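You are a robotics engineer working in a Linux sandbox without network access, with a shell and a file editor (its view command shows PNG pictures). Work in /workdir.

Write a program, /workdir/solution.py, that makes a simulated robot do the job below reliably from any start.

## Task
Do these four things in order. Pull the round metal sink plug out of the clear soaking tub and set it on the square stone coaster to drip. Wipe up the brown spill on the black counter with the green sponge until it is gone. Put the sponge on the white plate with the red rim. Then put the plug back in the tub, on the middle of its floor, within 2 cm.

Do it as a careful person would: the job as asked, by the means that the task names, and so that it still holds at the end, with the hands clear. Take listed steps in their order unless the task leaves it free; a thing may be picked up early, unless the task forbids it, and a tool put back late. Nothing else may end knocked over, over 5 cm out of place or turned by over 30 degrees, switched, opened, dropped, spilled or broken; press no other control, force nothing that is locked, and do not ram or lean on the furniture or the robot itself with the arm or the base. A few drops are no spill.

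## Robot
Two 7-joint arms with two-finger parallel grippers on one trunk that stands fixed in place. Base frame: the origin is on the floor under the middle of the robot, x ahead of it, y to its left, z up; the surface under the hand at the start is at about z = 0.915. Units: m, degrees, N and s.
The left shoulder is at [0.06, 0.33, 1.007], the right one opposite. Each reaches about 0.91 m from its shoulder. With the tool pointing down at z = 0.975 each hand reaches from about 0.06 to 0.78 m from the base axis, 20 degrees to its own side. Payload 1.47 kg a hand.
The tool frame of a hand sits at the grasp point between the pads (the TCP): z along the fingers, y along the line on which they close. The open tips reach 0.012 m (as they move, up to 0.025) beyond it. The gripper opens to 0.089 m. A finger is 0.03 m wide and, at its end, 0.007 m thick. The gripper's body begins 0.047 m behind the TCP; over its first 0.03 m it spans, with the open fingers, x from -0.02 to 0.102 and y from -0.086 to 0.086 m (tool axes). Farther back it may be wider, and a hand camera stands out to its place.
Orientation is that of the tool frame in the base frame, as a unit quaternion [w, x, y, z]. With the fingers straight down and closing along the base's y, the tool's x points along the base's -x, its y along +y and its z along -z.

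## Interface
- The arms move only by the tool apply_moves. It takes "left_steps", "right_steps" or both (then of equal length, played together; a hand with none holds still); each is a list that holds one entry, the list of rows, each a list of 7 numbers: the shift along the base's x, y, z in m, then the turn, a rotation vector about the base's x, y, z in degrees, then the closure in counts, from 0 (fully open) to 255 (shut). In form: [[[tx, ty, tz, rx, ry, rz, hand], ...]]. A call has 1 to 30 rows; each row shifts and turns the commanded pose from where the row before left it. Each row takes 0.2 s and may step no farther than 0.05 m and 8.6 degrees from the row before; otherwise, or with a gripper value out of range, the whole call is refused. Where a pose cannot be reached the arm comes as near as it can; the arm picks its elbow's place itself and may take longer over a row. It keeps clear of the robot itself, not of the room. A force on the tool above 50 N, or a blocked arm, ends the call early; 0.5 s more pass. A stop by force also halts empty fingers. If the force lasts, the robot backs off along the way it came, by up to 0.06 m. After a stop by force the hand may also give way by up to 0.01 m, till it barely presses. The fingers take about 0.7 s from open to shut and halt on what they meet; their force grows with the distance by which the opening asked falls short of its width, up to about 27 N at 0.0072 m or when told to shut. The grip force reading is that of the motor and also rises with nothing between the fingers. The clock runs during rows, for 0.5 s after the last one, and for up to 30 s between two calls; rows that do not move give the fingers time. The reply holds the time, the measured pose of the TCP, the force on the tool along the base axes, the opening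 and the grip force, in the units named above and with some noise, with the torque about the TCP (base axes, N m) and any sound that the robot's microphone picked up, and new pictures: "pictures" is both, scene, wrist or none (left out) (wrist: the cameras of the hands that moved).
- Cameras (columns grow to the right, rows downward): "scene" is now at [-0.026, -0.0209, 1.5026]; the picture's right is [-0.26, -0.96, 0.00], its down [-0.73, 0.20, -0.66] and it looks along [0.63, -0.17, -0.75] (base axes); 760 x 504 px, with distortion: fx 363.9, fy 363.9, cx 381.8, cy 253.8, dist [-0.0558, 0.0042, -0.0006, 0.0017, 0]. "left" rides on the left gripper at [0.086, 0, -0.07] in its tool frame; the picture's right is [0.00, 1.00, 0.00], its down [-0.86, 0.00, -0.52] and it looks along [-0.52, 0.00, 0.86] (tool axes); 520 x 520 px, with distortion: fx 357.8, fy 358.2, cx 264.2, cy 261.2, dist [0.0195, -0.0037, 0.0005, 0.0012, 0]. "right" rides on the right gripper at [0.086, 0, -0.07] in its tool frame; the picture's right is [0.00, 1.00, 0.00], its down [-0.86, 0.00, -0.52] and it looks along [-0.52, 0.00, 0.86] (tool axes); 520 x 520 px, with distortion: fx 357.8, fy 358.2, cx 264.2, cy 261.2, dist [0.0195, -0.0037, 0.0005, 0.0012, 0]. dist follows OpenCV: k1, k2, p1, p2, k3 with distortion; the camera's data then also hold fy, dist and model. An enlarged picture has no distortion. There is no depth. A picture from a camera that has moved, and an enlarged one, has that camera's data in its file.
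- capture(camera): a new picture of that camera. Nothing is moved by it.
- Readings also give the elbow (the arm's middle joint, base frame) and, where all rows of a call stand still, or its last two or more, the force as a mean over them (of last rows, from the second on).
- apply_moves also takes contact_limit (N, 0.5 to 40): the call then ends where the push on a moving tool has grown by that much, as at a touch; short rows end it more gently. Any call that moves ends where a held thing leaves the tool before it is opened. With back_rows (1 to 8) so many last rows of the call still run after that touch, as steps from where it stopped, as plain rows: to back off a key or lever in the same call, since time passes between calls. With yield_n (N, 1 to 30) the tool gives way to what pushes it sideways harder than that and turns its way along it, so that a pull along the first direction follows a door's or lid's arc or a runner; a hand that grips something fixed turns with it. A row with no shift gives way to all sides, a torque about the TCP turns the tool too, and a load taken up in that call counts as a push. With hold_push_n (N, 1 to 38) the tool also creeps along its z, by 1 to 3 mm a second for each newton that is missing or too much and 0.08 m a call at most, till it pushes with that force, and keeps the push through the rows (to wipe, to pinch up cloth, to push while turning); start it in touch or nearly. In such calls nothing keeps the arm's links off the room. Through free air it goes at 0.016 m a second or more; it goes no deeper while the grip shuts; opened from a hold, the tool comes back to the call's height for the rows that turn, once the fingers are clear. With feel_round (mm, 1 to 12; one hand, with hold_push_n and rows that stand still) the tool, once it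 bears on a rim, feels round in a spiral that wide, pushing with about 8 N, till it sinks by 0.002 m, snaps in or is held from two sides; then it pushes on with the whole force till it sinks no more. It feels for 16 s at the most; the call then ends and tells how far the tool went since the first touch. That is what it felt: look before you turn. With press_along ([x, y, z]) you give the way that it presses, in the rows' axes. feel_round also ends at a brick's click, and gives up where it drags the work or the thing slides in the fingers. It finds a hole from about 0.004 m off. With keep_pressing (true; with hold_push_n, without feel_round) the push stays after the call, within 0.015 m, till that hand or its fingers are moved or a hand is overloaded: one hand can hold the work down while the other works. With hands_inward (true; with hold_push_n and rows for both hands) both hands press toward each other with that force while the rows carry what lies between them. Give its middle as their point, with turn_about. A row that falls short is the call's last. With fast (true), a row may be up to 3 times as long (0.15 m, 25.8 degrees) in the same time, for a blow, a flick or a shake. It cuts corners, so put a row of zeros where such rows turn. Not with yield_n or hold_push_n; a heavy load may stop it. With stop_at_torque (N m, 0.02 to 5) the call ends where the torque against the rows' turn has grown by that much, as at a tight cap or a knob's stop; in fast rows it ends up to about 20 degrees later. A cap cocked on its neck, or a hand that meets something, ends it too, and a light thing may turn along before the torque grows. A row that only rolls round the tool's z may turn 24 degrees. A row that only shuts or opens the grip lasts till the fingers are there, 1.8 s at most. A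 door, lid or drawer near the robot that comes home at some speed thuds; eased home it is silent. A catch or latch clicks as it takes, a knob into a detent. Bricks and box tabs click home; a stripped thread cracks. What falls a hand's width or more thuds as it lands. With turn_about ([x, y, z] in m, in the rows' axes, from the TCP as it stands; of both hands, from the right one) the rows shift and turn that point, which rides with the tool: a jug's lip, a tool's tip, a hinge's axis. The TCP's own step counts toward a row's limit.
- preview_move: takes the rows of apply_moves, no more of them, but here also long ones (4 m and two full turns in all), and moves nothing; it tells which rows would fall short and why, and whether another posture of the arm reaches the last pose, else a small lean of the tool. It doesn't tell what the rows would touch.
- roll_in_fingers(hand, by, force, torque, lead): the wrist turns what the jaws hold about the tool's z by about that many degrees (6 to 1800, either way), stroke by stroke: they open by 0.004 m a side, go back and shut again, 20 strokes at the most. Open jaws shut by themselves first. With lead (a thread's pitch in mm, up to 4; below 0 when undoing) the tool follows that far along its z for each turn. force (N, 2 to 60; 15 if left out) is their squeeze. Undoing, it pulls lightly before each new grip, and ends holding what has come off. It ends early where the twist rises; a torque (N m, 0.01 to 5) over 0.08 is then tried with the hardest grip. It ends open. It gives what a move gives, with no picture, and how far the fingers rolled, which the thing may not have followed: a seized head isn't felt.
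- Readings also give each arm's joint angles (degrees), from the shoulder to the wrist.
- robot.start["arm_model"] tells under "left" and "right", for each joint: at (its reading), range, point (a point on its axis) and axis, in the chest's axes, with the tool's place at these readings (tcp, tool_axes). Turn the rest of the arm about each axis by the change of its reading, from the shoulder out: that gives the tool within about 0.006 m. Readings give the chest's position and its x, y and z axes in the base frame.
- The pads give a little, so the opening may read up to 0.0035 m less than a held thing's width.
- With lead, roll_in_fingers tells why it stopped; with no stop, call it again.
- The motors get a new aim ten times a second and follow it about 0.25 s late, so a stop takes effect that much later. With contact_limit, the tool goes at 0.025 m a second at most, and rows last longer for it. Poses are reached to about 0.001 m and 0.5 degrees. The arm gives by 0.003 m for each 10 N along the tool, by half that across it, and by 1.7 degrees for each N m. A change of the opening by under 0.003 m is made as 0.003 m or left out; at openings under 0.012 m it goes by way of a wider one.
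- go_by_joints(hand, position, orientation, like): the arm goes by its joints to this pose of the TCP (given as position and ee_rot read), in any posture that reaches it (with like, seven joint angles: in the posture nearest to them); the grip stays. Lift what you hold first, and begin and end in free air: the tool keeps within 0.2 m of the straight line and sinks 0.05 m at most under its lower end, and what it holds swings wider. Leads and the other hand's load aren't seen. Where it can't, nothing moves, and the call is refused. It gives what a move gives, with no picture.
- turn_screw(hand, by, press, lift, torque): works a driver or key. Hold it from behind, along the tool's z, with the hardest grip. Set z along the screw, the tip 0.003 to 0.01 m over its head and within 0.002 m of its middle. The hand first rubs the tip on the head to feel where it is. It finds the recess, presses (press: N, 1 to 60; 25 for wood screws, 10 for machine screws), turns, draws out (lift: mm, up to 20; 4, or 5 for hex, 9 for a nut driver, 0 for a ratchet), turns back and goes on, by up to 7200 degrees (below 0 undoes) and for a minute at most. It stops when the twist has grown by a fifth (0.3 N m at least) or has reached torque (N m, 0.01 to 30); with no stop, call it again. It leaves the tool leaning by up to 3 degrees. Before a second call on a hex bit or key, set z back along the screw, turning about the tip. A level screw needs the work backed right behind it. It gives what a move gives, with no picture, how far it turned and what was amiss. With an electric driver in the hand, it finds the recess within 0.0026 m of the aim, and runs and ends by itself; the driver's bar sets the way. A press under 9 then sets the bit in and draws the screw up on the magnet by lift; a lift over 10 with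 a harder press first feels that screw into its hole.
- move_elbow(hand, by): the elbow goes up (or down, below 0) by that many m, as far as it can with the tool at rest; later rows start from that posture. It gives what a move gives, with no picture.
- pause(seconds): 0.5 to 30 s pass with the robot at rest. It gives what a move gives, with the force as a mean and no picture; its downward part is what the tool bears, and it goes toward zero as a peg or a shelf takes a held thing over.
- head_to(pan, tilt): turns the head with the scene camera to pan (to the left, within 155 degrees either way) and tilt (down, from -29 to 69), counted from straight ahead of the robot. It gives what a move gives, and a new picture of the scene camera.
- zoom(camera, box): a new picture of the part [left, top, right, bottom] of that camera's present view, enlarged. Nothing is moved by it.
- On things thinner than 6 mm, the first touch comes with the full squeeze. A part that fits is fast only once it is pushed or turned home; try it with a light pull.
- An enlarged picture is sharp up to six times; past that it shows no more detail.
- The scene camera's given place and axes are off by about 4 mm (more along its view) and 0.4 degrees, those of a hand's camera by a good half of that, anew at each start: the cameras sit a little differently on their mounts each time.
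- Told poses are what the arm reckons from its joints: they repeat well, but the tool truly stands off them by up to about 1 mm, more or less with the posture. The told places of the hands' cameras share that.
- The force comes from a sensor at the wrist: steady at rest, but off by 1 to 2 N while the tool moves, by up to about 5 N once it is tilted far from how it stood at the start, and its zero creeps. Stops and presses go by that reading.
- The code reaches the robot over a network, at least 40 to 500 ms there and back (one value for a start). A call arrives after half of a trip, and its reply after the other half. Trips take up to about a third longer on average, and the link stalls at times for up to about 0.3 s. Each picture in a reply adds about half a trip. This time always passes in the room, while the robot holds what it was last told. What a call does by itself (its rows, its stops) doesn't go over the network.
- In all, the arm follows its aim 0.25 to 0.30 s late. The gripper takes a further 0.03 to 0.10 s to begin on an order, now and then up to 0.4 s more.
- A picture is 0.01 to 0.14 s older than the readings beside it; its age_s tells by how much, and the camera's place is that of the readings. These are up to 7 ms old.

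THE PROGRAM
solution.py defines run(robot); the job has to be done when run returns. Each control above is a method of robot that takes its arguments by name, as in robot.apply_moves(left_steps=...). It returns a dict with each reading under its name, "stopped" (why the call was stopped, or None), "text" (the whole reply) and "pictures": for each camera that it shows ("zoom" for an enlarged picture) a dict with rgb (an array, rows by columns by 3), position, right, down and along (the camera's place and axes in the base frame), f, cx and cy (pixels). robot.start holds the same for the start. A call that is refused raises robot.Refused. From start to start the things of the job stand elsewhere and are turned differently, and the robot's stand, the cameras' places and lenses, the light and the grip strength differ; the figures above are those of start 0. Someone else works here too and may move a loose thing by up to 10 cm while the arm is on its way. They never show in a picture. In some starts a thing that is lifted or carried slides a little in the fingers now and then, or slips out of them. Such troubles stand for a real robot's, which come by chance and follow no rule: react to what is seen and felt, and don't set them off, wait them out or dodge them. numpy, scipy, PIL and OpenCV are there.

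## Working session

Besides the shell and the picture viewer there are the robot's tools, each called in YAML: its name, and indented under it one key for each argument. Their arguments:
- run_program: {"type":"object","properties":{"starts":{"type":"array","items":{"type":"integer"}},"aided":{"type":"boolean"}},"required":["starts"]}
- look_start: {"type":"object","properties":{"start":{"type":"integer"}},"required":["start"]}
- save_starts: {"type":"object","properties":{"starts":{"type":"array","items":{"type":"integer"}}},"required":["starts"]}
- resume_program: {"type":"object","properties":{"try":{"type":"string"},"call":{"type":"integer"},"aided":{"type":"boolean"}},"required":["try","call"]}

Start 0 reads:
clock: 0.0
left_position: [0.3033, 0.2477, 1.2282]
left_ee_rot: [0.0, 0.0, 1.0, 0.0]
left_force: [0.0, 0.0, 0.0]
left_torque: [0.0, 0.0, 0.0]
left_gripper_width: 0.0888
left_finger_force: 0.0
left_joint angles: [56.5, -36.1, -19.0, 101.5, -12.0, 112.6, -143.7]
left_elbow: [0.001, 0.4501, 1.2732]
right_position: [0.3859, -0.0662, 1.1969]
right_ee_rot: [0.0, 0.0, 1.0, 0.0]
right_force: [0.0, 0.0, 0.0]
right_torque: [0.0, 0.0, 0.0]
right_gripper_width: 0.0888
right_finger_force: 0.1
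right_joint angles: [34.9, -6.1, 3.7, 85.4, 0.4, 100.7, -141.3]
right_elbow: [0.0749, -0.3151, 1.3042]
chest position: [-0.0002, -0.0, 1.0069]
chest axes: [[1.0, 0.0, 0.0], [0.0, 1.0, 0.0], [0.0, 0.0, 1.0]]
head pan, tilt: [-15.4, 49.0]
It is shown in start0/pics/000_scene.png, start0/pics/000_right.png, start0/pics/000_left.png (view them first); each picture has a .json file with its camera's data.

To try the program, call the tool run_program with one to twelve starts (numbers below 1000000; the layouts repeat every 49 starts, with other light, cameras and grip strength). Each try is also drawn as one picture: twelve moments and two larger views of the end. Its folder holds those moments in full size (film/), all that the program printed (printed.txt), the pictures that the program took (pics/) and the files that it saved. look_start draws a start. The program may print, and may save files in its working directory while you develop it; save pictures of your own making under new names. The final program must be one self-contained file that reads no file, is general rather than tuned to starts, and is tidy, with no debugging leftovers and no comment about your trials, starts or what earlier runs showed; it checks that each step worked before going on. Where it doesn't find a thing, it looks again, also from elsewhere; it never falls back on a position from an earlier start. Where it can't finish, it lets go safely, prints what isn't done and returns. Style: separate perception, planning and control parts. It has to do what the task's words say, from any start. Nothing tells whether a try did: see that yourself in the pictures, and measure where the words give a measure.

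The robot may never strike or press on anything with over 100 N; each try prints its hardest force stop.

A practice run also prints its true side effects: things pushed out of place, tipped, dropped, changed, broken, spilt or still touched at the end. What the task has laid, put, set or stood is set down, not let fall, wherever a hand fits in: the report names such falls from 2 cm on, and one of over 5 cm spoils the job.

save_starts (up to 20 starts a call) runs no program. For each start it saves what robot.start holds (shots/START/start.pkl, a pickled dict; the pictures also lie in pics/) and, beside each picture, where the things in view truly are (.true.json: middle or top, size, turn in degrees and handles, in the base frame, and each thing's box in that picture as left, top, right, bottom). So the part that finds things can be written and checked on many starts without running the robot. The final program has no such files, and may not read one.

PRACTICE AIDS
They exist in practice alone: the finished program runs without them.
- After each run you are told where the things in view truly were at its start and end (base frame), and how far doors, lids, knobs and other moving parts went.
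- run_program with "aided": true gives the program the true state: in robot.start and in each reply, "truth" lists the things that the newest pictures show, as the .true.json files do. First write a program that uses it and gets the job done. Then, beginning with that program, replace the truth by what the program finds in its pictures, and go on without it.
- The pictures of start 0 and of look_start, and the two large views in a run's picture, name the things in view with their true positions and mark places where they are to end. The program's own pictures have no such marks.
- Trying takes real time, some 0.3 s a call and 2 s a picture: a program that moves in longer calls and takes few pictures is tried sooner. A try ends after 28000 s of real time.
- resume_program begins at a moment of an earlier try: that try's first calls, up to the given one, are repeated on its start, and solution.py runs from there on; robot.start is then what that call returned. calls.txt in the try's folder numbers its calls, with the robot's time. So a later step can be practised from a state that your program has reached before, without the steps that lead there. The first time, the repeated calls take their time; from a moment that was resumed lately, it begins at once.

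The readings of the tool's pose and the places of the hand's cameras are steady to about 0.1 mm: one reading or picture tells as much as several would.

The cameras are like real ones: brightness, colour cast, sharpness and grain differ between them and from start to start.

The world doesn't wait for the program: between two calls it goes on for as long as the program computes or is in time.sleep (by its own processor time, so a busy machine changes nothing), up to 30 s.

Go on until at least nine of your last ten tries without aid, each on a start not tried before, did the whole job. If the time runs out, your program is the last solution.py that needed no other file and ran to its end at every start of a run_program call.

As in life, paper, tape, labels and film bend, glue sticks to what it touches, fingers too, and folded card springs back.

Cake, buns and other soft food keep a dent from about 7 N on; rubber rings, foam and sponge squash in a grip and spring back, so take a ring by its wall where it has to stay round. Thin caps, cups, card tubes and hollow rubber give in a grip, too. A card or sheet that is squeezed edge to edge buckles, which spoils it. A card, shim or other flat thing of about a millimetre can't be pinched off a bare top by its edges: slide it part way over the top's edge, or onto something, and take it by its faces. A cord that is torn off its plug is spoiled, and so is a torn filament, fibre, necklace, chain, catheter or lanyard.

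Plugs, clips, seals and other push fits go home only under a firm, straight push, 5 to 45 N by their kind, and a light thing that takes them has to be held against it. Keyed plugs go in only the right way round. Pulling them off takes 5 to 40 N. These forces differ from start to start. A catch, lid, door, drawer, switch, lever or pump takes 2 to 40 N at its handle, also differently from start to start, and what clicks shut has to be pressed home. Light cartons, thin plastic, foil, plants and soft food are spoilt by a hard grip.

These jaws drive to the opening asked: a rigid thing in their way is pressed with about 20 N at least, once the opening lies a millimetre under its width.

```bash
cd /workdir; ls -laR . | head -50; cat start0/pics/*.json; nproc; free -g; python3 -c "import cv2, numpy, scipy; print(cv2.__version__, numpy.__version__, scipy.__version__)"
```

```text
.:
total 16
drwxr-xr-x  4 agent agent 4096 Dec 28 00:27 .
drwxr-xr-x 22 root  root  4096 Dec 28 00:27 ..
drwxr-xr-x  2 agent agent 4096 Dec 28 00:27 pics
drwxr-xr-x  3 agent agent 4096 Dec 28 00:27 start0

./pics:
total 8
drwxr-xr-x 2 agent agent 4096 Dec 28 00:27 .
drwxr-xr-x 4 agent agent 4096 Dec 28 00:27 ..

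./start0:
total 12
drwxr-xr-x 3 agent agent 4096 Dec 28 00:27 .
drwxr-xr-x 4 agent agent 4096 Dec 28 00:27 ..
drwxr-xr-x 2 agent agent 4096 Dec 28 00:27 pics

./start0/pics:
total 1376
drwxr-xr-x 2 agent agent   4096 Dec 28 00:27 .
drwxr-xr-x 3 agent agent   4096 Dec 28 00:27 ..
-rw-r--r-- 1 agent agent    273 Jan  1  1970 000_left.json
-rw-r--r-- 1 agent agent 392635 Jan  1  1970 000_left.png
-rw-r--r-- 1 agent agent    270 Jan  1  1970 000_right.json
-rw-r--r-- 1 agent agent 347133 Jan  1  1970 000_right.png
-rw-r--r-- 1 agent agent    279 Jan  1  1970 000_scene.json
-rw-r--r-- 1 agent agent 647137 Jan  1  1970 000_scene.png
{"position": [0.2182, 0.2481, 1.2989], "right": [-0.0005, 1.0, 0.0005], "down": [0.8569, 0.0001, 0.5154], "along": [0.5154, 0.0007, -0.8569], "f": 357.8, "cx": 264.2, "cy": 261.2, "fy": 358.2, "dist": [0.0195, -0.0037, 0.0005, 0.0012, 0], "model": "radial", "age_s": 0.048}{"position": [0.2998, -0.0657, 1.2664], "right": [-0.0002, 1.0, -0.0], "down": [0.857, 0.0002, 0.5154], "along": [0.5154, 0.0001, -0.857], "f": 357.8, "cx": 264.2, "cy": 261.2, "fy": 358.2, "dist": [0.0195, -0.0037, 0.0005, 0.0012, 0], "model": "radial", "age_s": 0.035}{"position": [-0.026, -0.0209, 1.5026], "right": [-0.2649, -0.9643, 0.0], "down": [-0.7276, 0.1999, -0.6562], "along": [0.6328, -0.1739, -0.7546], "f": 363.9, "cx": 381.8, "cy": 253.8, "fy": 363.9, "dist": [-0.0558, 0.0042, -0.0006, 0.0017, 0], "model": "radial", "age_s": 0.031}2
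               total        used        free      shared  buff/cache   available
Mem:               3           0           3           0           0           3
Swap:              0           0           0
4.12.0 2.3.5 1.16.1
```

View /workdir/start0/pics/000_scene.png

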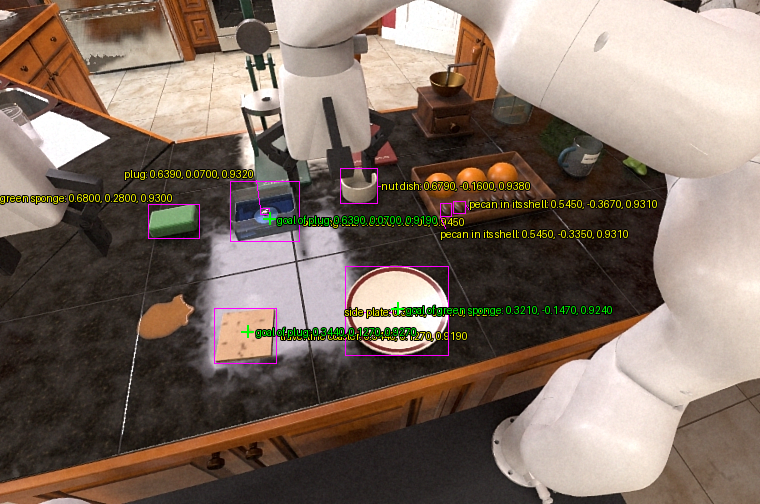

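View /workdir/start0/pics/000_right.png

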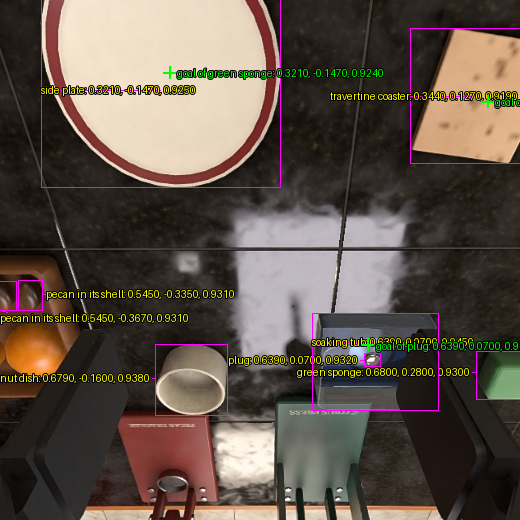

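View /workdir/start0/pics/000_left.png

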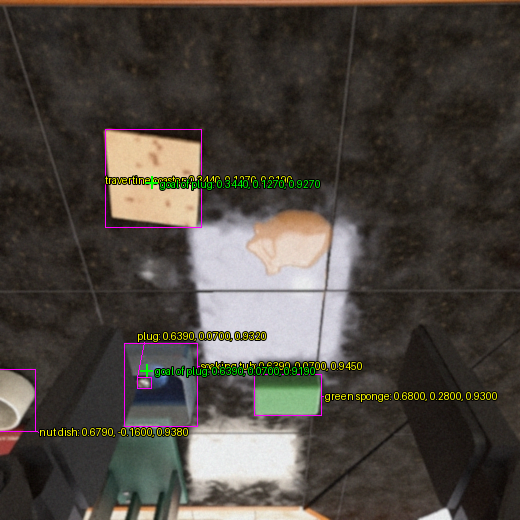

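save_starts:
  starts: [0,1,2,3,4,5,6,7,8,9,10,11,12,13,14,15,16,17,18,19]

```text
shots/0: start.pkl, pics/000_scene.true.json, pics/000_right.true.json, pics/000_left.true.json
shots/1: start.pkl, pics/000_scene.true.json, pics/000_right.true.json, pics/000_left.true.json
shots/2: start.pkl, pics/000_scene.true.json, pics/000_right.true.json, pics/000_left.true.json
shots/3: start.pkl, pics/000_scene.true.json, pics/000_right.true.json, pics/000_left.true.json
shots/4: start.pkl, pics/000_scene.true.json, pics/000_right.true.json, pics/000_left.true.json
shots/5: start.pkl, pics/000_scene.true.json, pics/000_right.true.json, pics/000_left.true.json
shots/6: start.pkl, pics/000_scene.true.json, pics/000_right.true.json, pics/000_left.true.json
shots/7: start.pkl, pics/000_scene.true.json, pics/000_right.true.json, pics/000_left.true.json
shots/8: start.pkl, pics/000_scene.true.json, pics/000_right.true.json, pics/000_left.true.json
shots/9: start.pkl, pics/000_scene.true.json, pics/000_right.true.json, pics/000_left.true.json
shots/10: start.pkl, pics/000_scene.true.json, pics/000_right.true.json, pics/000_left.true.json
shots/11: start.pkl, pics/000_scene.true.json, pics/000_right.true.json, pics/000_left.true.json
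shots/12: start.pkl, pics/000_scene.true.json, pics/000_right.true.json, pics/000_left.true.json
shots/13: start.pkl, pics/000_scene.true.json, pics/000_right.true.json, pics/000_left.true.json
shots/14: start.pkl, pics/000_scene.true.json, pics/000_right.true.json, pics/000_left.true.json
shots/15: start.pkl, pics/000_scene.true.json, pics/000_right.true.json, pics/000_left.true.json
shots/16: start.pkl, pics/000_scene.true.json, pics/000_right.true.json, pics/000_left.true.json
shots/17: start.pkl, pics/000_scene.true.json, pics/000_right.true.json, pics/000_left.true.json
shots/18: start.pkl, pics/000_scene.true.json, pics/000_right.true.json, pics/000_left.true.json
shots/19: start.pkl, pics/000_scene.true.json, pics/000_right.true.json, pics/000_left.true.json
```

```bash
cd /workdir; ls shots shots/0 shots/0/pics; cat shots/0/pics/000_scene.true.json; python3 -c "
import pickle
s=pickle.load(open('shots/0/start.pkl','rb'))
for k,v in s.items():
    if k=='pictures':
        for c,p in v.items(): print(c,{a:(b if a!='rgb' else b.shape) for a,b in p.items()})
    else: print(k,repr(v))
"
```

```text
shots:
0
1
10
11
12
13
14
15
16
17
18
19
2
3
4
5
6
7
8
9

shots/0:
pics
start.pkl

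shots/0/pics:
000_left.json
000_left.png
000_left.true.json
000_right.json
000_right.png
000_right.true.json
000_scene.json
000_scene.png
000_scene.true.json
{"time_s": 0.0, "things": [{"name": "plug", "centre": [0.639, 0.07, 0.932], "size": [0.068, 0.068, 0.027], "yaw": -90.0, "tilt": 0, "foot_top_z": [0.919, 0.946], "handles": [[0.639, 0.07, 0.941]], "box": [260, 208, 269, 214]}, {"name": "travertine coaster", "centre": [0.344, 0.127, 0.919], "size": [0.096, 0.096, 0.009], "yaw": -8.0, "tilt": 0, "foot_top_z": [0.915, 0.924], "box": [214, 308, 276, 363]}, {"name": "green sponge", "centre": [0.68, 0.28, 0.93], "corners": [[0.71, 0.232, 0.928], [0.71, 0.328, 0.932], [0.65, 0.328, 0.932], [0.65, 0.232, 0.932]], "top_z": 0.945, "box": [148, 204, 199, 238]}, {"name": "side plate", "centre": [0.321, -0.147, 0.925], "size": [0.19, 0.19, 0.02], "yaw": 28.0, "tilt": 0, "foot_top_z": [0.915, 0.935], "box": [345, 266, 448, 355]}, {"name": "soak tub", "top": [0.639, 0.07, 0.919], "size": [0.134, 0.104], "yaw": -90.0}, {"name": "soaking tub", "centre": [0.639, 0.07, 0.945], "size": [0.14, 0.11, 0.06], "yaw": -90.0, "tilt": 0, "foot_top_z": [0.915, 0.975], "box": [230, 181, 299, 241]}, {"name": "nut dish", "centre": [0.679, -0.16, 0.938], "size": [0.088, 0.086, 0.045], "yaw": -90.0, "tilt": 0, "foot_top_z": [0.915, 0.96], "box": [340, 168, 377, 203]}, {"name": "pecan in its shell", "centre": [0.545, -0.335, 0.931], "size": [0.022, 0.04, 0.02], "yaw": -90.0, "tilt": 0, "foot_top_z": [0.921, 0.941], "box": [440, 203, 451, 216]}, {"name": "pecan in its shell", "centre": [0.545, -0.367, 0.931], "size": [0.022, 0.04, 0.02], "yaw": -83.0, "tilt": 0, "foot_top_z": [0.921, 0.941], "box": [453, 201, 465, 213]}]}stopped None
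text 'clock: 0.0\nleft_position: [0.3033, 0.2477, 1.2282]\nleft_ee_rot: [0.0, 0.0, 1.0, 0.0]\nleft_force: [0.0, 0.0, 0.0]\nleft_torque: [0.0, 0.0, 0.0]\nleft_gripper_width: 0.0888\nleft_finger_force: 0.0\nleft_joint angles: [56.5, -36.1, -19.0, 101.5, -12.0, 112.6, -143.7]\nleft_elbow: [0.001, 0.4501, 1.2732]\nright_position: [0.3859, -0.0662, 1.1969]\nright_ee_rot: [0.0, 0.0, 1.0, 0.0]\nright_force: [0.0, 0.0, 0.0]\nright_torque: [0.0, 0.0, 0.0]\nright_gripper_width: 0.0888\nright_finger_force: 0.1\nright_joint angles: [34.9, -6.1, 3.7, 85.4, 0.4, 100.7, -141.3]\nright_elbow: [0.0749, -0.3151, 1.3042]\nchest position: [-0.0002, -0.0, 1.0069]\nchest axes: [[1.0, 0.0, 0.0], [0.0, 1.0, 0.0], [0.0, 0.0, 1.0]]\nhead pan, tilt: [-15.4, 49.0]'
clock 0.0
left_position [0.3033, 0.2477, 1.2282]
left_ee_rot [0.0, 0.0, 1.0, 0.0]
left_force [0.0, 0.0, 0.0]
left_torque [0.0, 0.0, 0.0]
left_gripper_width 0.0888
left_finger_force 0.0
left_joint angles [56.5, -36.1, -19.0, 101.5, -12.0, 112.6, -143.7]
left_elbow [0.001, 0.4501, 1.2732]
right_position [0.3859, -0.0662, 1.1969]
right_ee_rot [0.0, 0.0, 1.0, 0.0]
right_force [0.0, 0.0, 0.0]
right_torque [0.0, 0.0, 0.0]
right_gripper_width 0.0888
right_finger_force 0.1
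right_joint angles [34.9, -6.1, 3.7, 85.4, 0.4, 100.7, -141.3]
right_elbow [0.0749, -0.3151, 1.3042]
chest position [-0.0002, -0.0, 1.0069]
chest axes [[1.0, 0.0, 0.0], [0.0, 1.0, 0.0], [0.0, 0.0, 1.0]]
head pan, tilt [-15.4, 49.0]
scene {'position': array([-0.026 , -0.0209,  1.5026]), 'right': array([-0.2649, -0.9643,  0.    ]), 'down': array([-0.7276,  0.1999, -0.6562]), 'along': array([ 0.6328, -0.1739, -0.7546]), 'f': 363.9, 'cx': 381.8, 'cy': 253.8, 'fy': 363.9, 'dist': array([-0.0558,  0.0042, -0.0006,  0.0017,  0.    ]), 'model': 'radial', 'age_s': 0.031, 'rgb': (504, 760, 3)}
right {'position': array([ 0.2998, -0.0657,  1.2664]), 'right': array([-2.e-04,  1.e+00, -0.e+00]), 'down': array([8.570e-01, 2.000e-04, 5.154e-01]), 'along': array([ 5.154e-01,  1.000e-04, -8.570e-01]), 'f': 357.8, 'cx': 264.2, 'cy': 261.2, 'fy': 358.2, 'dist': array([ 0.0195, -0.0037,  0.0005,  0.0012,  0.    ]), 'model': 'radial', 'age_s': 0.035, 'rgb': (520, 520, 3)}
left {'position': array([0.2182, 0.2481, 1.2989]), 'right': array([-5.e-04,  1.e+00,  5.e-04]), 'down': array([8.569e-01, 1.000e-04, 5.154e-01]), 'along': array([ 5.154e-01,  7.000e-04, -8.569e-01]), 'f': 357.8, 'cx': 264.2, 'cy': 261.2, 'fy': 358.2, 'dist': array([ 0.0195, -0.0037,  0.0005,  0.0012,  0.    ]), 'model': 'radial', 'age_s': 0.048, 'rgb': (520, 520, 3)}
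arm_model {'left': {'at': [56.53, -36.05, -18.97, 101.48, -11.96, 112.61, -143.68], 'range': [[-175.0, 175.0], [-116.0, 118.0], [-175.0, 175.0], [-3.0, 181.0], [-175.0, 175.0], [-95.0, 178.0], [-175.0, 175.0]], 'point': [[0.06, 0.33, 0.0], [0.06, 0.33, 0.0], [-0.0351, 0.4738, 0.2369], [0.0013, 0.4498, 0.2661], [0.242, 0.2927, 0.4678], [0.242, 0.2927, 0.4678], [0.3032, 0.2476, 0.3708]], 'axis': [[0.0, 0.0, -1.0], [0.8341, 0.5516, 0.0], [0.3246, -0.4909, -0.8085], [0.6438, 0.7408, -0.1913], [-0.7436, 0.5469, -0.3846], [0.5925, 0.8056, 0.0], [-0.0002, 0.0001, 1.0]], 'slides': [False, False, False, False, False, False, False], 'tcp': [0.3032, 0.2476, 0.221], 'tool_axes': [[-1.0, 0.0002, -0.0002], [0.0002, 1.0, -0.0001], [0.0002, -0.0001, -1.0]]}, 'right': {'at': [34.92, -6.08, 3.69, 85.36, 0.36, 100.72, -141.33], 'range': [[-175.0, 175.0], [-116.0, 118.0], [-175.0, 175.0], [-3.0, 181.0], [-175.0, 175.0], [-95.0, 178.0], [-175.0, 175.0]], 'point': [[0.06, -0.33, 0.0], [0.06, -0.33, 0.0], [0.0346, -0.3478, 0.2914], [0.0753, -0.3152, 0.2969], [0.3265, -0.1135, 0.4367], [0.3265, -0.1135, 0.4367], [0.3859, -0.0661, 0.3397]], 'axis': [[0.0, 0.0, 1.0], [-0.5724, 0.82, 0.0], [-0.0868, -0.0606, 0.9944], [-0.6237, 0.7816, -0.0068], [0.7672, 0.6139, 0.1858], [-0.6247, 0.7809, -0.0006], [0.0002, -0.0006, -1.0]], 'slides': [False, False, False, False, False, False, False], 'tcp': [0.3859, -0.0662, 0.1899], 'tool_axes': [[-1.0, 0.0002, -0.0002], [0.0002, 1.0, -0.0006], [0.0002, -0.0006, -1.0]]}}
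```

save_starts:
  starts: [20,21,22,23,24,25,26,27,28,29]

```text
shots/20: start.pkl, pics/000_scene.true.json, pics/000_right.true.json, pics/000_left.true.json
shots/21: start.pkl, pics/000_scene.true.json, pics/000_right.true.json, pics/000_left.true.json
shots/22: start.pkl, pics/000_scene.true.json, pics/000_right.true.json, pics/000_left.true.json
shots/23: start.pkl, pics/000_scene.true.json, pics/000_right.true.json, pics/000_left.true.json
shots/24: start.pkl, pics/000_scene.true.json, pics/000_right.true.json, pics/000_left.true.json
shots/25: start.pkl, pics/000_scene.true.json, pics/000_right.true.json, pics/000_left.true.json
shots/26: start.pkl, pics/000_scene.true.json, pics/000_right.true.json, pics/000_left.true.json
shots/27: start.pkl, pics/000_scene.true.json, pics/000_right.true.json, pics/000_left.true.json
shots/28: start.pkl, pics/000_scene.true.json, pics/000_right.true.json, pics/000_left.true.json
shots/29: start.pkl, pics/000_scene.true.json, pics/000_right.true.json, pics/000_left.true.json
```

```bash
cd /workdir; mkdir -p dev; cat > dev/summ.py <<'E'
import json,glob,pickle,sys,os
for s in sorted(int(x) for x in os.listdir('shots')):
    th={}
    for c in ['scene','left','right']:
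        for t in json.load(open(f'shots/{s}/pics/000_{c}.true.json'))['things']:
            th.setdefault(t['name'],t)
    st=pickle.load(open(f'shots/{s}/start.pkl','rb'))
    print(s,'L',st['left_position'],'R',st['right_position'],st['head pan, tilt'],st['chest position'])
    for n,t in th.items():
        print('    ',n,{k:v for k,v in t.items() if k not in('name','box','tilt')})
E
python3 dev/summ.py | head -120
```

```text
0 L [0.3033, 0.2477, 1.2282] R [0.3859, -0.0662, 1.1969] [-15.4, 49.0] [-0.0002, -0.0, 1.0069]
     plug {'centre': [0.639, 0.07, 0.932], 'size': [0.068, 0.068, 0.027], 'yaw': -90.0, 'foot_top_z': [0.919, 0.946], 'handles': [[0.639, 0.07, 0.941]]}
     travertine coaster {'centre': [0.344, 0.127, 0.919], 'size': [0.096, 0.096, 0.009], 'yaw': -8.0, 'foot_top_z': [0.915, 0.924]}
     green sponge {'centre': [0.68, 0.28, 0.93], 'corners': [[0.71, 0.232, 0.928], [0.71, 0.328, 0.932], [0.65, 0.328, 0.932], [0.65, 0.232, 0.932]], 'top_z': 0.945}
     side plate {'centre': [0.321, -0.147, 0.925], 'size': [0.19, 0.19, 0.02], 'yaw': 28.0, 'foot_top_z': [0.915, 0.935]}
     soak tub {'top': [0.639, 0.07, 0.919], 'size': [0.134, 0.104], 'yaw': -90.0}
     soaking tub {'centre': [0.639, 0.07, 0.945], 'size': [0.14, 0.11, 0.06], 'yaw': -90.0, 'foot_top_z': [0.915, 0.975]}
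     nut dish {'centre': [0.679, -0.16, 0.938], 'size': [0.088, 0.086, 0.045], 'yaw': -90.0, 'foot_top_z': [0.915, 0.96]}
     pecan in its shell {'centre': [0.545, -0.335, 0.931], 'size': [0.022, 0.04, 0.02], 'yaw': -90.0, 'foot_top_z': [0.921, 0.941]}
1 L [0.384, 0.2594, 1.1709] R [0.3796, -0.0956, 1.185] [-17.6, 47.1] [0.0001, -0.0001, 1.0069]
     plug {'centre': [0.633, 0.02, 0.932], 'size': [0.068, 0.068, 0.027], 'yaw': -90.0, 'foot_top_z': [0.919, 0.946], 'handles': [[0.633, 0.02, 0.941]]}
     travertine coaster {'centre': [0.343, 0.053, 0.919], 'size': [0.096, 0.096, 0.009], 'yaw': -67.0, 'foot_top_z': [0.915, 0.924]}
     green sponge {'centre': [0.68, 0.23, 0.93], 'corners': [[0.71, 0.182, 0.928], [0.71, 0.278, 0.932], [0.65, 0.278, 0.932], [0.65, 0.182, 0.932]], 'top_z': 0.945}
     side plate {'centre': [0.421, -0.178, 0.925], 'size': [0.19, 0.19, 0.02], 'yaw': 49.0, 'foot_top_z': [0.915, 0.935]}
     soak tub {'top': [0.633, 0.02, 0.919], 'size': [0.134, 0.104], 'yaw': -90.0}
     soaking tub {'centre': [0.633, 0.02, 0.945], 'size': [0.14, 0.11, 0.06], 'yaw': -90.0, 'foot_top_z': [0.915, 0.975]}
     nut dish {'centre': [0.673, -0.21, 0.938], 'size': [0.088, 0.086, 0.045], 'yaw': -90.0, 'foot_top_z': [0.915, 0.96]}
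     pecan in its shell {'centre': [0.545, -0.385, 0.931], 'size': [0.022, 0.04, 0.02], 'yaw': -90.0, 'foot_top_z': [0.921, 0.941]}
2 L [0.3214, 0.2238, 1.1996] R [0.3674, -0.1357, 1.1823] [1.4, 51.5] [-0.0, 0.0, 1.007]
     plug {'centre': [0.652, 0.02, 0.932], 'size': [0.068, 0.068, 0.027], 'yaw': -90.0, 'foot_top_z': [0.919, 0.946], 'handles': [[0.652, 0.02, 0.941]]}
     travertine coaster {'centre': [0.448, 0.091, 0.919], 'size': [0.096, 0.096, 0.009], 'yaw': 69.0, 'foot_top_z': [0.915, 0.924]}
     green sponge {'centre': [0.78, 0.23, 0.93], 'corners': [[0.81, 0.182, 0.928], [0.81, 0.278, 0.932], [0.75, 0.278, 0.932], [0.75, 0.182, 0.932]], 'top_z': 0.945}
     side plate {'centre': [0.477, -0.226, 0.925], 'size': [0.19, 0.19, 0.02], 'yaw': 4.0, 'foot_top_z': [0.915, 0.935]}
     soaking tub {'centre': [0.652, 0.02, 0.945], 'size': [0.14, 0.11, 0.06], 'yaw': -90.0, 'foot_top_z': [0.915, 0.975]}
     nut dish {'centre': [0.692, -0.21, 0.938], 'size': [0.088, 0.086, 0.045], 'yaw': -90.0, 'foot_top_z': [0.915, 0.96]}
     pecan in its shell {'centre': [0.645, -0.385, 0.931], 'size': [0.022, 0.04, 0.02], 'yaw': -90.0, 'foot_top_z': [0.921, 0.941]}
3 L [0.3825, 0.2605, 1.1795] R [0.4582, -0.066, 1.1606] [-11.3, 57.0] [0.0, -0.0, 1.0071]
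     plug {'centre': [0.652, 0.02, 0.932], 'size': [0.068, 0.068, 0.027], 'yaw': -90.0, 'foot_top_z': [0.919, 0.946], 'handles': [[0.652, 0.02, 0.941]]}
     travertine coaster {'centre': [0.273, 0.199, 0.919], 'size': [0.096, 0.096, 0.009], 'yaw': 29.0, 'foot_top_z': [0.915, 0.924]}
     green sponge {'centre': [0.73, 0.23, 0.93], 'corners': [[0.76, 0.182, 0.928], [0.76, 0.278, 0.932], [0.7, 0.278, 0.932], [0.7, 0.182, 0.932]], 'top_z': 0.945}
     side plate {'centre': [0.466, -0.224, 0.925], 'size': [0.19, 0.19, 0.02], 'yaw': 88.0, 'foot_top_z': [0.915, 0.935]}
     soak tub {'top': [0.652, 0.02, 0.919], 'size': [0.134, 0.104], 'yaw': -90.0}
     soaking tub {'centre': [0.652, 0.02, 0.945], 'size': [0.14, 0.11, 0.06], 'yaw': -90.0, 'foot_top_z': [0.915, 0.975]}
     nut dish {'centre': [0.692, -0.21, 0.938], 'size': [0.088, 0.086, 0.045], 'yaw': -90.0, 'foot_top_z': [0.915, 0.96]}
     pecan in its shell {'centre': [0.595, -0.385, 0.931], 'size': [0.022, 0.04, 0.02], 'yaw': -90.0, 'foot_top_z': [0.921, 0.941]}
4 L [0.3588, 0.1561, 1.1515] R [0.3719, -0.1222, 1.1772] [-13.1, 55.2] [0.0, 0.0003, 1.007]
     plug {'centre': [0.49, 0.02, 0.932], 'size': [0.068, 0.068, 0.027], 'yaw': -90.0, 'foot_top_z': [0.919, 0.946], 'handles': [[0.49, 0.02, 0.941]]}
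     travertine coaster {'centre': [0.263, 0.035, 0.919], 'size': [0.096, 0.096, 0.009], 'yaw': -175.0, 'foot_top_z': [0.915, 0.924]}
     green sponge {'centre': [0.73, 0.23, 0.93], 'corners': [[0.76, 0.182, 0.928], [0.76, 0.278, 0.932], [0.7, 0.278, 0.932], [0.7, 0.182, 0.932]], 'top_z': 0.945}
     side plate {'centre': [0.336, -0.347, 0.925], 'size': [0.19, 0.19, 0.02], 'yaw': -167.0, 'foot_top_z': [0.915, 0.935]}
     soak tub {'top': [0.49, 0.02, 0.919], 'size': [0.134, 0.104], 'yaw': -90.0}
     soaking tub {'centre': [0.49, 0.02, 0.945], 'size': [0.14, 0.11, 0.06], 'yaw': -90.0, 'foot_top_z': [0.915, 0.975]}
     nut dish {'centre': [0.53, -0.21, 0.938], 'size': [0.088, 0.086, 0.045], 'yaw': -90.0, 'foot_top_z': [0.915, 0.96]}
     pecan in its shell {'centre': [0.595, -0.385, 0.931], 'size': [0.022, 0.04, 0.02], 'yaw': -90.0, 'foot_top_z': [0.921, 0.941]}
5 L [0.3581, 0.1586, 1.2352] R [0.3541, -0.1673, 1.1859] [-12.6, 51.6] [0.0001, -0.0001, 1.0072]
     plug {'centre': [0.55, -0.041, 0.932], 'size': [0.068, 0.068, 0.027], 'yaw': -90.0, 'foot_top_z': [0.919, 0.946], 'handles': [[0.55, -0.041, 0.941]]}
     travertine coaster {'centre': [0.341, 0.001, 0.919], 'size': [0.096, 0.096, 0.009], 'yaw': 151.0, 'foot_top_z': [0.915, 0.924]}
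     green sponge {'centre': [0.73, 0.23, 0.93], 'corners': [[0.76, 0.182, 0.928], [0.76, 0.278, 0.932], [0.7, 0.278, 0.932], [0.7, 0.182, 0.932]], 'top_z': 0.945}
     side plate {'centre': [0.362, -0.358, 0.925], 'size': [0.19, 0.19, 0.02], 'yaw': -146.0, 'foot_top_z': [0.915, 0.935]}
     soak tub {'top': [0.55, -0.041, 0.919], 'size': [0.134, 0.104], 'yaw': -90.0}
     soaking tub {'centre': [0.55, -0.041, 0.945], 'size': [0.14, 0.11, 0.06], 'yaw': -90.0, 'foot_top_z': [0.915, 0.975]}
     nut dish {'centre': [0.59, -0.271, 0.938], 'size': [0.088, 0.086, 0.045], 'yaw': -90.0, 'foot_top_z': [0.915, 0.96]}
     pecan in its shell {'centre': [0.595, -0.385, 0.931], 'size': [0.022, 0.04, 0.02], 'yaw': -90.0, 'foot_top_z': [0.921, 0.941]}
6 L [0.3603, 0.1538, 1.2101] R [0.3475, -0.1808, 1.255] [-4.8, 44.1] [-0.0, -0.0, 1.007]
     plug {'centre': [0.558, -0.03, 0.932], 'size': [0.068, 0.068, 0.027], 'yaw': -90.0, 'foot_top_z': [0.919, 0.946], 'handles': [[0.558, -0.03, 0.941]]}
     travertine coaster {'centre': [0.384, -0.051, 0.919], 'size': [0.096, 0.096, 0.009], 'yaw': 155.0, 'foot_top_z': [0.915, 0.924]}
     green sponge {'centre': [0.68, 0.18, 0.93], 'corners': [[0.71, 0.132, 0.928], [0.71, 0.228, 0.932], [0.65, 0.228, 0.932], [0.65, 0.132, 0.932]], 'top_z': 0.945}
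     side plate {'centre': [0.365, -0.311, 0.925], 'size': [0.19, 0.19, 0.02], 'yaw': 170.0, 'foot_top_z': [0.915, 0.935]}
     soak tub {'top': [0.558, -0.03, 0.919], 'size': [0.134, 0.104], 'yaw': -90.0}
     soaking tub {'centre': [0.558, -0.03, 0.945], 'size': [0.14, 0.11, 0.06], 'yaw': -90.0, 'foot_top_z': [0.915, 0.975]}
     nut dish {'centre': [0.598, -0.26, 0.938], 'size': [0.088, 0.086, 0.045], 'yaw': -90.0, 'foot_top_z': [0.915, 0.96]}
7 L [0.347, 0.1829, 1.2329] R [0.3807, -0.0924, 1.1654] [-15.4, 60.8] [0.0001, 0.0002, 1.0072]
     plug {'centre': [0.418, 0.02, 0.932], 'size': [0.068, 0.068, 0.027], 'yaw': -90.0, 'foot_top_z': [0.919, 0.946], 'handles': [[0.418, 0.02, 0.941]]}
     travertine coaster {'centre': [0.244, 0.081, 0.919], 'size': [0.096, 0.096, 0.009], 'yaw': -36.0, 'foot_top_z': [0.915, 0.924]}
     green sponge {'centre': [0.68, 0.23, 0.93], 'corners': [[0.71, 0.182, 0.928], [0.71, 0.278, 0.932], [0.65, 0.278, 0.932], [0.65, 0.182, 0.932]], 'top_z': 0.945}
     side plate {'centre': [0.271, -0.183, 0.925], 'size': [0.19, 0.19, 0.02], 'yaw': -80.0, 'foot_top_z': [0.915, 0.935]}
     soak tub {'top': [0.418, 0.02, 0.919], 'size': [0.134, 0.104], 'yaw': -90.0}
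     soaking tub {'centre': [0.418, 0.02, 0.945], 'size': [0.14, 0.11, 0.06], 'yaw': -90.0, 'foot_top_z': [0.915, 0.975]}
     nut dish {'centre': [0.458, -0.21, 0.938], 'size': [0.088, 0.086, 0.045], 'yaw': -90.0, 'foot_top_z': [0.915, 0.96]}
     pecan in its shell {'centre': [0.545, -0.385, 0.931], 'size': [0.022, 0.04, 0.02], 'yaw': -90.0, 'foot_top_z': [0.921, 0.941]}
8 L [0.346, 0.3071, 1.1602] R [0.3212, -0.4644, 1.2327] [-10.1, 53.7] [0.0, 0.0001, 1.007]
     plug {'centre': [0.648, 0.07, 0.932], 'size': [0.068, 0.068, 0.027], 'yaw': -90.0, 'foot_top_z': [0.919, 0.946], 'handles': [[0.648, 0.07, 0.941]]}
     travertine coaster {'centre': [0.272, 0.144, 0.919], 'size': [0.096, 0.096, 0.009], 'yaw': 155.0, 'foot_top_z': [0.915, 0.924]}
     green sponge {'centre': [0.68, 0.28, 0.93], 'corners': [[0.71, 0.232, 0.928], [0.71, 0.328, 0.932], [0.65, 0.328, 0.932], [0.65, 0.232, 0.932]], 'top_z': 0.945}
     side plate {'centre': [0.333, -0.11, 0.925], 'size': [0.19, 0.19, 0.02], 'yaw': -146.0, 'foot_top_z': [0.915, 0.935]}
     soak tub {'top': [0.648, 0.07, 0.919], 'size': [0.134, 0.104], 'yaw': -90.0}
     pecan in its shell {'centre': [0.545, -0.463, 0.931], 'size': [0.022, 0.04, 0.02], 'yaw': -82.0, 'foot_top_z': [0.921, 0.941]}
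     wooden fruit tray {'centre': [0.6, -0.45, 0.932], 'size': [0.3, 0.2, 0.035], 'yaw': -90.0, 'foot_top_z': [0.915, 0.95]}
     orange half {'centre': [0.635, -0.443, 0.939], 'size': [0.078, 0.074, 0.035], 'yaw': -90.0, 'foot_top_z': [0.921, 0.956]}
9 L [0.3808, 0.0908, 1.2113] R [0.3539, -0.1668, 1.2433] [-14.8, 49.0] [0.0, -0.0001, 1.0071]
     plug {'centre': [0.448, -0.03, 0.932], 'size': [0.068, 0.068, 0.027], 'yaw': -90.0, 'foot_top_z': [0.919, 0.946], 'handles': [[0.448, -0.03, 0.941]]}
     travertine coaster {'centre': [0.264, -0.187, 0.919], 'size': [0.096, 0.096, 0.009], 'yaw': 30.0, 'foot_top_z': [0.915, 0.924]}
     green sponge {'centre': [0.68, 0.18, 0.93], 'corners': [[0.71, 0.132, 0.928], [0.71, 0.228, 0.932], [0.65, 0.228, 0.932], [0.65, 0.132, 0.932]], 'top_z': 0.945}
     side plate {'centre': [0.294, -0.391, 0.925], 'size': [0.19, 0.19, 0.02], 'yaw': -12.0, 'foot_top_z': [0.915, 0.935]}
     soak tub {'top': [0.448, -0.03, 0.919], 'size': [0.134, 0.104], 'yaw': -90.0}
     soaking tub {'centre': [0.448, -0.03, 0.945], 'size': [0.14, 0.11, 0.06], 'yaw': -90.0, 'foot_top_z': [0.915, 0.975]}
     nut dish {'centre': [0.488, -0.26, 0.938], 'size': [0.088, 0.086, 0.045], 'yaw': -90.0, 'foot_top_z': [0.915, 0.96]}
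10 L [0.3234, 0.2207, 1.2406] R [0.4158, -0.5145, 1.2253] [-1.2, 51.4] [0.0001, 0.0, 1.0071]
     plug {'centre': [0.633, 0.07, 0.932], 'size': [0.068, 0.068, 0.027], 'yaw': -90.0, 'foot_top_z': [0.919, 0.946], 'handles': [[0.633, 0.07, 0.941]]}
     travertine coaster {'centre': [0.331, 0.155, 0.919], 'size': [0.096, 0.096, 0.009], 'yaw': 124.0, 'foot_top_z': [0.915, 0.924]}
     green sponge {'centre': [0.68, 0.28, 0.93], 'corners': [[0.71, 0.232, 0.928], [0.71, 0.328, 0.932], [0.65, 0.328, 0.932], [0.65, 0.232, 0.932]], 'top_z': 0.945}
     side plate {'centre': [0.278, -0.132, 0.925], 'size': [0.19, 0.19, 0.02], 'yaw': 120.0, 'foot_top_z': [0.915, 0.935]}
     soak tub {'top': [0.633, 0.07, 0.919], 'size': [0.134, 0.104], 'yaw': -90.0}
     pecan in its shell {'centre': [0.545, -0.527, 0.931], 'size': [0.022, 0.04, 0.02], 'yaw': -94.0, 'foot_top_z': [0.921, 0.941]}
     wooden fruit tray {'centre': [0.6, -0.45, 0.932], 'size': [0.3, 0.2, 0.035], 'yaw': -90.0, 'foot_top_z': [0.915, 0.95]}
     orange half {'centre': [0.635, -0.531, 0.939], 'size': [0.078, 0.074, 0.035], 'yaw': -90.0, 'foot_top_z': [0.921, 0.956]}
11 L [0.3674, 0.1334, 1.1784] R [0.3526, -0.1705, 1.2071] [-19.5, 62.9] [-0.0, -0.0, 1.0069]
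     plug {'centre': [0.405, -0.03, 0.932], 'size': [0.068, 0.068, 0.027], 'yaw': -90.0, 'foot_top_z': [0.919, 0.946], 'handles': [[0.405, -0.03, 0.941]]}
     travertine coaster {'centre': [0.22, -0.084, 0.919], 'size': [0.096, 0.096, 0.009], 'yaw': 177.0, 'foot_top_z': [0.915, 0.924]}
     green sponge {'centre': [0.68, 0.18, 0.93], 'corners': [[0.71, 0.132, 0.928], [0.71, 0.228, 0.932], [0.65, 0.228, 0.932], [0.65, 0.132, 0.932]], 'top_z': 0.945}
     side plate {'centre': [0.278, -0.304, 0.925], 'size': [0.19, 0.19, 0.02], 'yaw': 4.0, 'foot_top_z': [0.915, 0.935]}
     soak tub {'top': [0.405, -0.03, 0.919], 'size': [0.134, 0.104], 'yaw': -90.0}
     soaking tub {'centre': [0.405, -0.03, 0.945], 'size': [0.14, 0.11, 0.06], 'yaw': -90.0, 'foot_top_z': [0.915, 0.975]}
     nut dish {'centre': [0.445, -0.26, 0.938], 'size': [0.088, 0.086, 0.045], 'yaw': -90.0, 'foot_top_z': [0.915, 0.96]}
     pecan in its shell {'centre': [0.545, -0.435, 0.931], 'size': [0.022, 0.04, 0.02], 'yaw': -90.0, 'foot_top_z': [0.921, 0.941]}
12 L [0.3199, 0.2251, 1.1612] R [0.3795, -0.0956, 1.1534] [-5.1, 48.1] [0.0001, -0.0002, 1.0071]
     plug {'centre': [0.509, 0.02, 0.932], 'size': [0.068, 0.068, 0.027], 'yaw': -90.0, 'foot_top_z': [0.919, 0.946], 'handles': [[0.509, 0.02, 0.941]]}
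     travertine coaster {'centre': [0.324, 0.105, 0.919], 'size': [0.096, 0.096, 0.009], 'yaw': -167.0, 'foot_top_z': [0.915, 0.924]}
     green sponge {'centre': [0.73, 0.23, 0.93], 'corners': [[0.76, 0.182, 0.928], [0.76, 0.278, 0.932], [0.7, 0.278, 0.932], [0.7, 0.182, 0.932]], 'top_z': 0.945}
     side plate {'centre': [0.305, -0.222, 0.925], 'size': [0.19, 0.19, 0.02], 'yaw': -16.0, 'foot_top_z': [0.915, 0.935]}
     soak tub {'top': [0.509, 0.02, 0.919], 'size': [0.134, 0.104], 'yaw': -90.0}
     soaking tub {'centre': [0.509, 0.02, 0.945], 'size': [0.14, 0.11, 0.06], 'yaw': -90.0, 'foot_top_z': [0.915, 0.975]}
     nut dish {'centre': [0.549, -0.21, 0.938], 'size': [0.088, 0.086, 0.045], 'yaw': -90.0, 'foot_top_z': [0.915, 0.96]}
     pecan in its shell {'centre': [0.595, -0.385, 0.931], 'size': [0.022, 0.04, 0.02], 'yaw': -90.0, 'foot_top_z': [0.921, 0.941]}
13 L [0.3695, 0.1307, 1.2335] R [0.3661, -0.1398, 1.1588] [-4.8, 52.4] [0.0001, -0.0001, 1.007]
     plug {'centre': [0.516, -0.03, 0.932], 'size': [0.068, 0.068, 0.027], 'yaw': -90.0, 'foot_top_z': [0.919, 0.946], 'handles': [[0.516, -0.03, 0.941]]}
     travertine coaster {'centre': [0.289, -0.048, 0.919], 'size': [0.096, 0.096, 0.009], 'yaw': 133.0, 'foot_top_z': [0.915, 0.924]}
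     green sponge {'centre': [0.73, 0.18, 0.93], 'corners': [[0.76, 0.132, 0.928], [0.76, 0.228, 0.932], [0.7, 0.228, 0.932], [0.7, 0.132, 0.932]], 'top_z': 0.945}
     side plate {'centre': [0.323, -0.278, 0.925], 'size': [0.19, 0.19, 0.02], 'yaw': 129.0, 'foot_top_z': [0.915, 0.935]}
     soak tub {'top': [0.516, -0.03, 0.919], 'size': [0.134, 0.104], 'yaw': -90.0}Traceback (most recent call last):
  File "/workdir/dev/summ.py", line 10, in <module>
    print('    ',n,{k:v for k,v in t.items() if k not in('name','box','tilt')})
    ~~~~~^^^^^^^^^^^^^^^^^^^^^^^^^^^^^^^^^^^^^^^^^^^^^^^^^^^^^^^^^^^^^^^^^^^^^^
BrokenPipeError: [Errno 32] Broken pipe
```

```bash
cd /workdir; cat > dev/summ.py <<'E'
import json,glob,pickle,sys,os
for s in sorted(int(x) for x in os.listdir('shots')):
    th={}
    for c in ['scene','left','right']:
        for t in json.load(open(f'shots/{s}/pics/000_{c}.true.json'))['things']:
            th.setdefault(t['name'],t)
    st=pickle.load(open(f'shots/{s}/start.pkl','rb'))
    g=lambda n:(th[n].get('centre') or th[n].get('top'))[:2] if n in th else None
    print(s,'plug',g('plug'),th.get('soaking tub',{}).get('yaw'),'co',g('travertine coaster'),'sp',g('green sponge'),'pl',g('side plate'),[n for n in th if n not in('plug','travertine coaster','green sponge','side plate','soak tub','soaking tub','nut dish','pecan in its shell')])
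E
python3 dev/summ.py
cat > dev/mont.py <<'E'
import sys,cv2,numpy as np
def mont(files,out,cols=3,scale=1.0,labels=None):
    ims=[cv2.imread(f) if isinstance(f,str) else f for f in files]
    h=max(i.shape[0] for i in ims);w=max(i.shape[1] for i in ims)
    rows=(len(ims)+cols-1)//cols
    M=np.zeros((rows*h,cols*w,3),np.uint8)
    for k,i in enumerate(ims):
        i=i.copy()
        lab=labels[k] if labels else (files[k][-28:] if isinstance(files[k],str) else str(k))
        cv2.putText(i,lab,(5,18),0,0.55,(0,255,255),2)
        M[k//cols*h:k//cols*h+i.shape[0],k%cols*w:k%cols*w+i.shape[1]]=i
    if scale!=1: M=cv2.resize(M,None,fx=scale,fy=scale,interpolation=cv2.INTER_AREA)
    cv2.imwrite(out,M)
if __name__=='__main__':
    mont(sys.argv[4:],sys.argv[1],int(sys.argv[2]),float(sys.argv[3]))
E
python3 dev/mont.py dev/m1.png 3 0.85 $(for i in 1 2 3 4 5 6 7 8 9; do echo shots/$i/pics/000_scene.png; done)
```

```text
0 plug [0.639, 0.07] -90.0 co [0.344, 0.127] sp [0.68, 0.28] pl [0.321, -0.147] []
1 plug [0.633, 0.02] -90.0 co [0.343, 0.053] sp [0.68, 0.23] pl [0.421, -0.178] []
2 plug [0.652, 0.02] -90.0 co [0.448, 0.091] sp [0.78, 0.23] pl [0.477, -0.226] []
3 plug [0.652, 0.02] -90.0 co [0.273, 0.199] sp [0.73, 0.23] pl [0.466, -0.224] []
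4 plug [0.49, 0.02] -90.0 co [0.263, 0.035] sp [0.73, 0.23] pl [0.336, -0.347] []
5 plug [0.55, -0.041] -90.0 co [0.341, 0.001] sp [0.73, 0.23] pl [0.362, -0.358] []
6 plug [0.558, -0.03] -90.0 co [0.384, -0.051] sp [0.68, 0.18] pl [0.365, -0.311] []
7 plug [0.418, 0.02] -90.0 co [0.244, 0.081] sp [0.68, 0.23] pl [0.271, -0.183] []
8 plug [0.648, 0.07] None co [0.272, 0.144] sp [0.68, 0.28] pl [0.333, -0.11] ['wooden fruit tray', 'orange half']
9 plug [0.448, -0.03] -90.0 co [0.264, -0.187] sp [0.68, 0.18] pl [0.294, -0.391] []
10 plug [0.633, 0.07] None co [0.331, 0.155] sp [0.68, 0.28] pl [0.278, -0.132] ['wooden fruit tray', 'orange half']
11 plug [0.405, -0.03] -90.0 co [0.22, -0.084] sp [0.68, 0.18] pl [0.278, -0.304] []
12 plug [0.509, 0.02] -90.0 co [0.324, 0.105] sp [0.73, 0.23] pl [0.305, -0.222] []
13 plug [0.516, -0.03] -90.0 co [0.289, -0.048] sp [0.73, 0.18] pl [0.323, -0.278] []
14 plug [0.537, 0.02] -90.0 co [0.34, 0.081] sp [0.78, 0.23] pl [0.375, -0.207] []
15 plug [0.531, 0.07] -90.0 co [0.34, 0.245] sp [0.78, 0.28] pl [0.385, -0.143] []
16 plug [0.653, 0.02] -90.0 co [0.269, 0.121] sp [0.73, 0.23] pl [0.333, -0.126] []
17 plug [0.55, 0.056] -90.0 co [0.379, 0.018] sp [0.73, 0.23] pl [0.293, -0.285] []
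18 plug [0.624, 0.02] -90.0 co [0.343, 0.144] sp [0.73, 0.23] pl [0.356, -0.146] []
19 plug [0.657, 0.02] -90.0 co [0.305, 0.09] sp [0.68, 0.23] pl [0.373, -0.203] []
20 plug [0.565, -0.03] -90.0 co [0.404, 0.086] sp [0.78, 0.18] pl [0.386, -0.258] []
21 plug [0.61, 0.07] -90.0 co [0.475, 0.097] sp [0.73, 0.28] pl [0.388, -0.173] []
22 plug [0.584, 0.02] -90.0 co [0.432, 0.103] sp [0.83, 0.23] pl [0.426, -0.233] []
23 plug [0.714, 0.02] None co [0.371, 0.036] sp [0.73, 0.23] pl [0.399, -0.279] []
24 plug [0.5, -0.016] -90.0 co [0.361, 0.099] sp [0.68, 0.23] pl [0.288, -0.265] []
25 plug [0.5, -0.074] -90.0 co [0.232, 0.162] sp [0.68, 0.18] pl [0.262, -0.257] []
26 plug [0.556, 0.02] -90.0 co [0.319, 0.125] sp [0.78, 0.23] pl [0.361, -0.333] []
27 plug [0.5, 0.054] -90.0 co [0.226, 0.198] sp [0.68, 0.23] pl [0.316, -0.215] []
28 plug [0.405, 0.07] -90.0 co [0.275, 0.094] sp [0.68, 0.28] pl [0.253, -0.143] []
29 plug [0.515, 0.07] -90.0 co [0.38, 0.129] sp [0.78, 0.28] pl [0.365, -0.134] []
```

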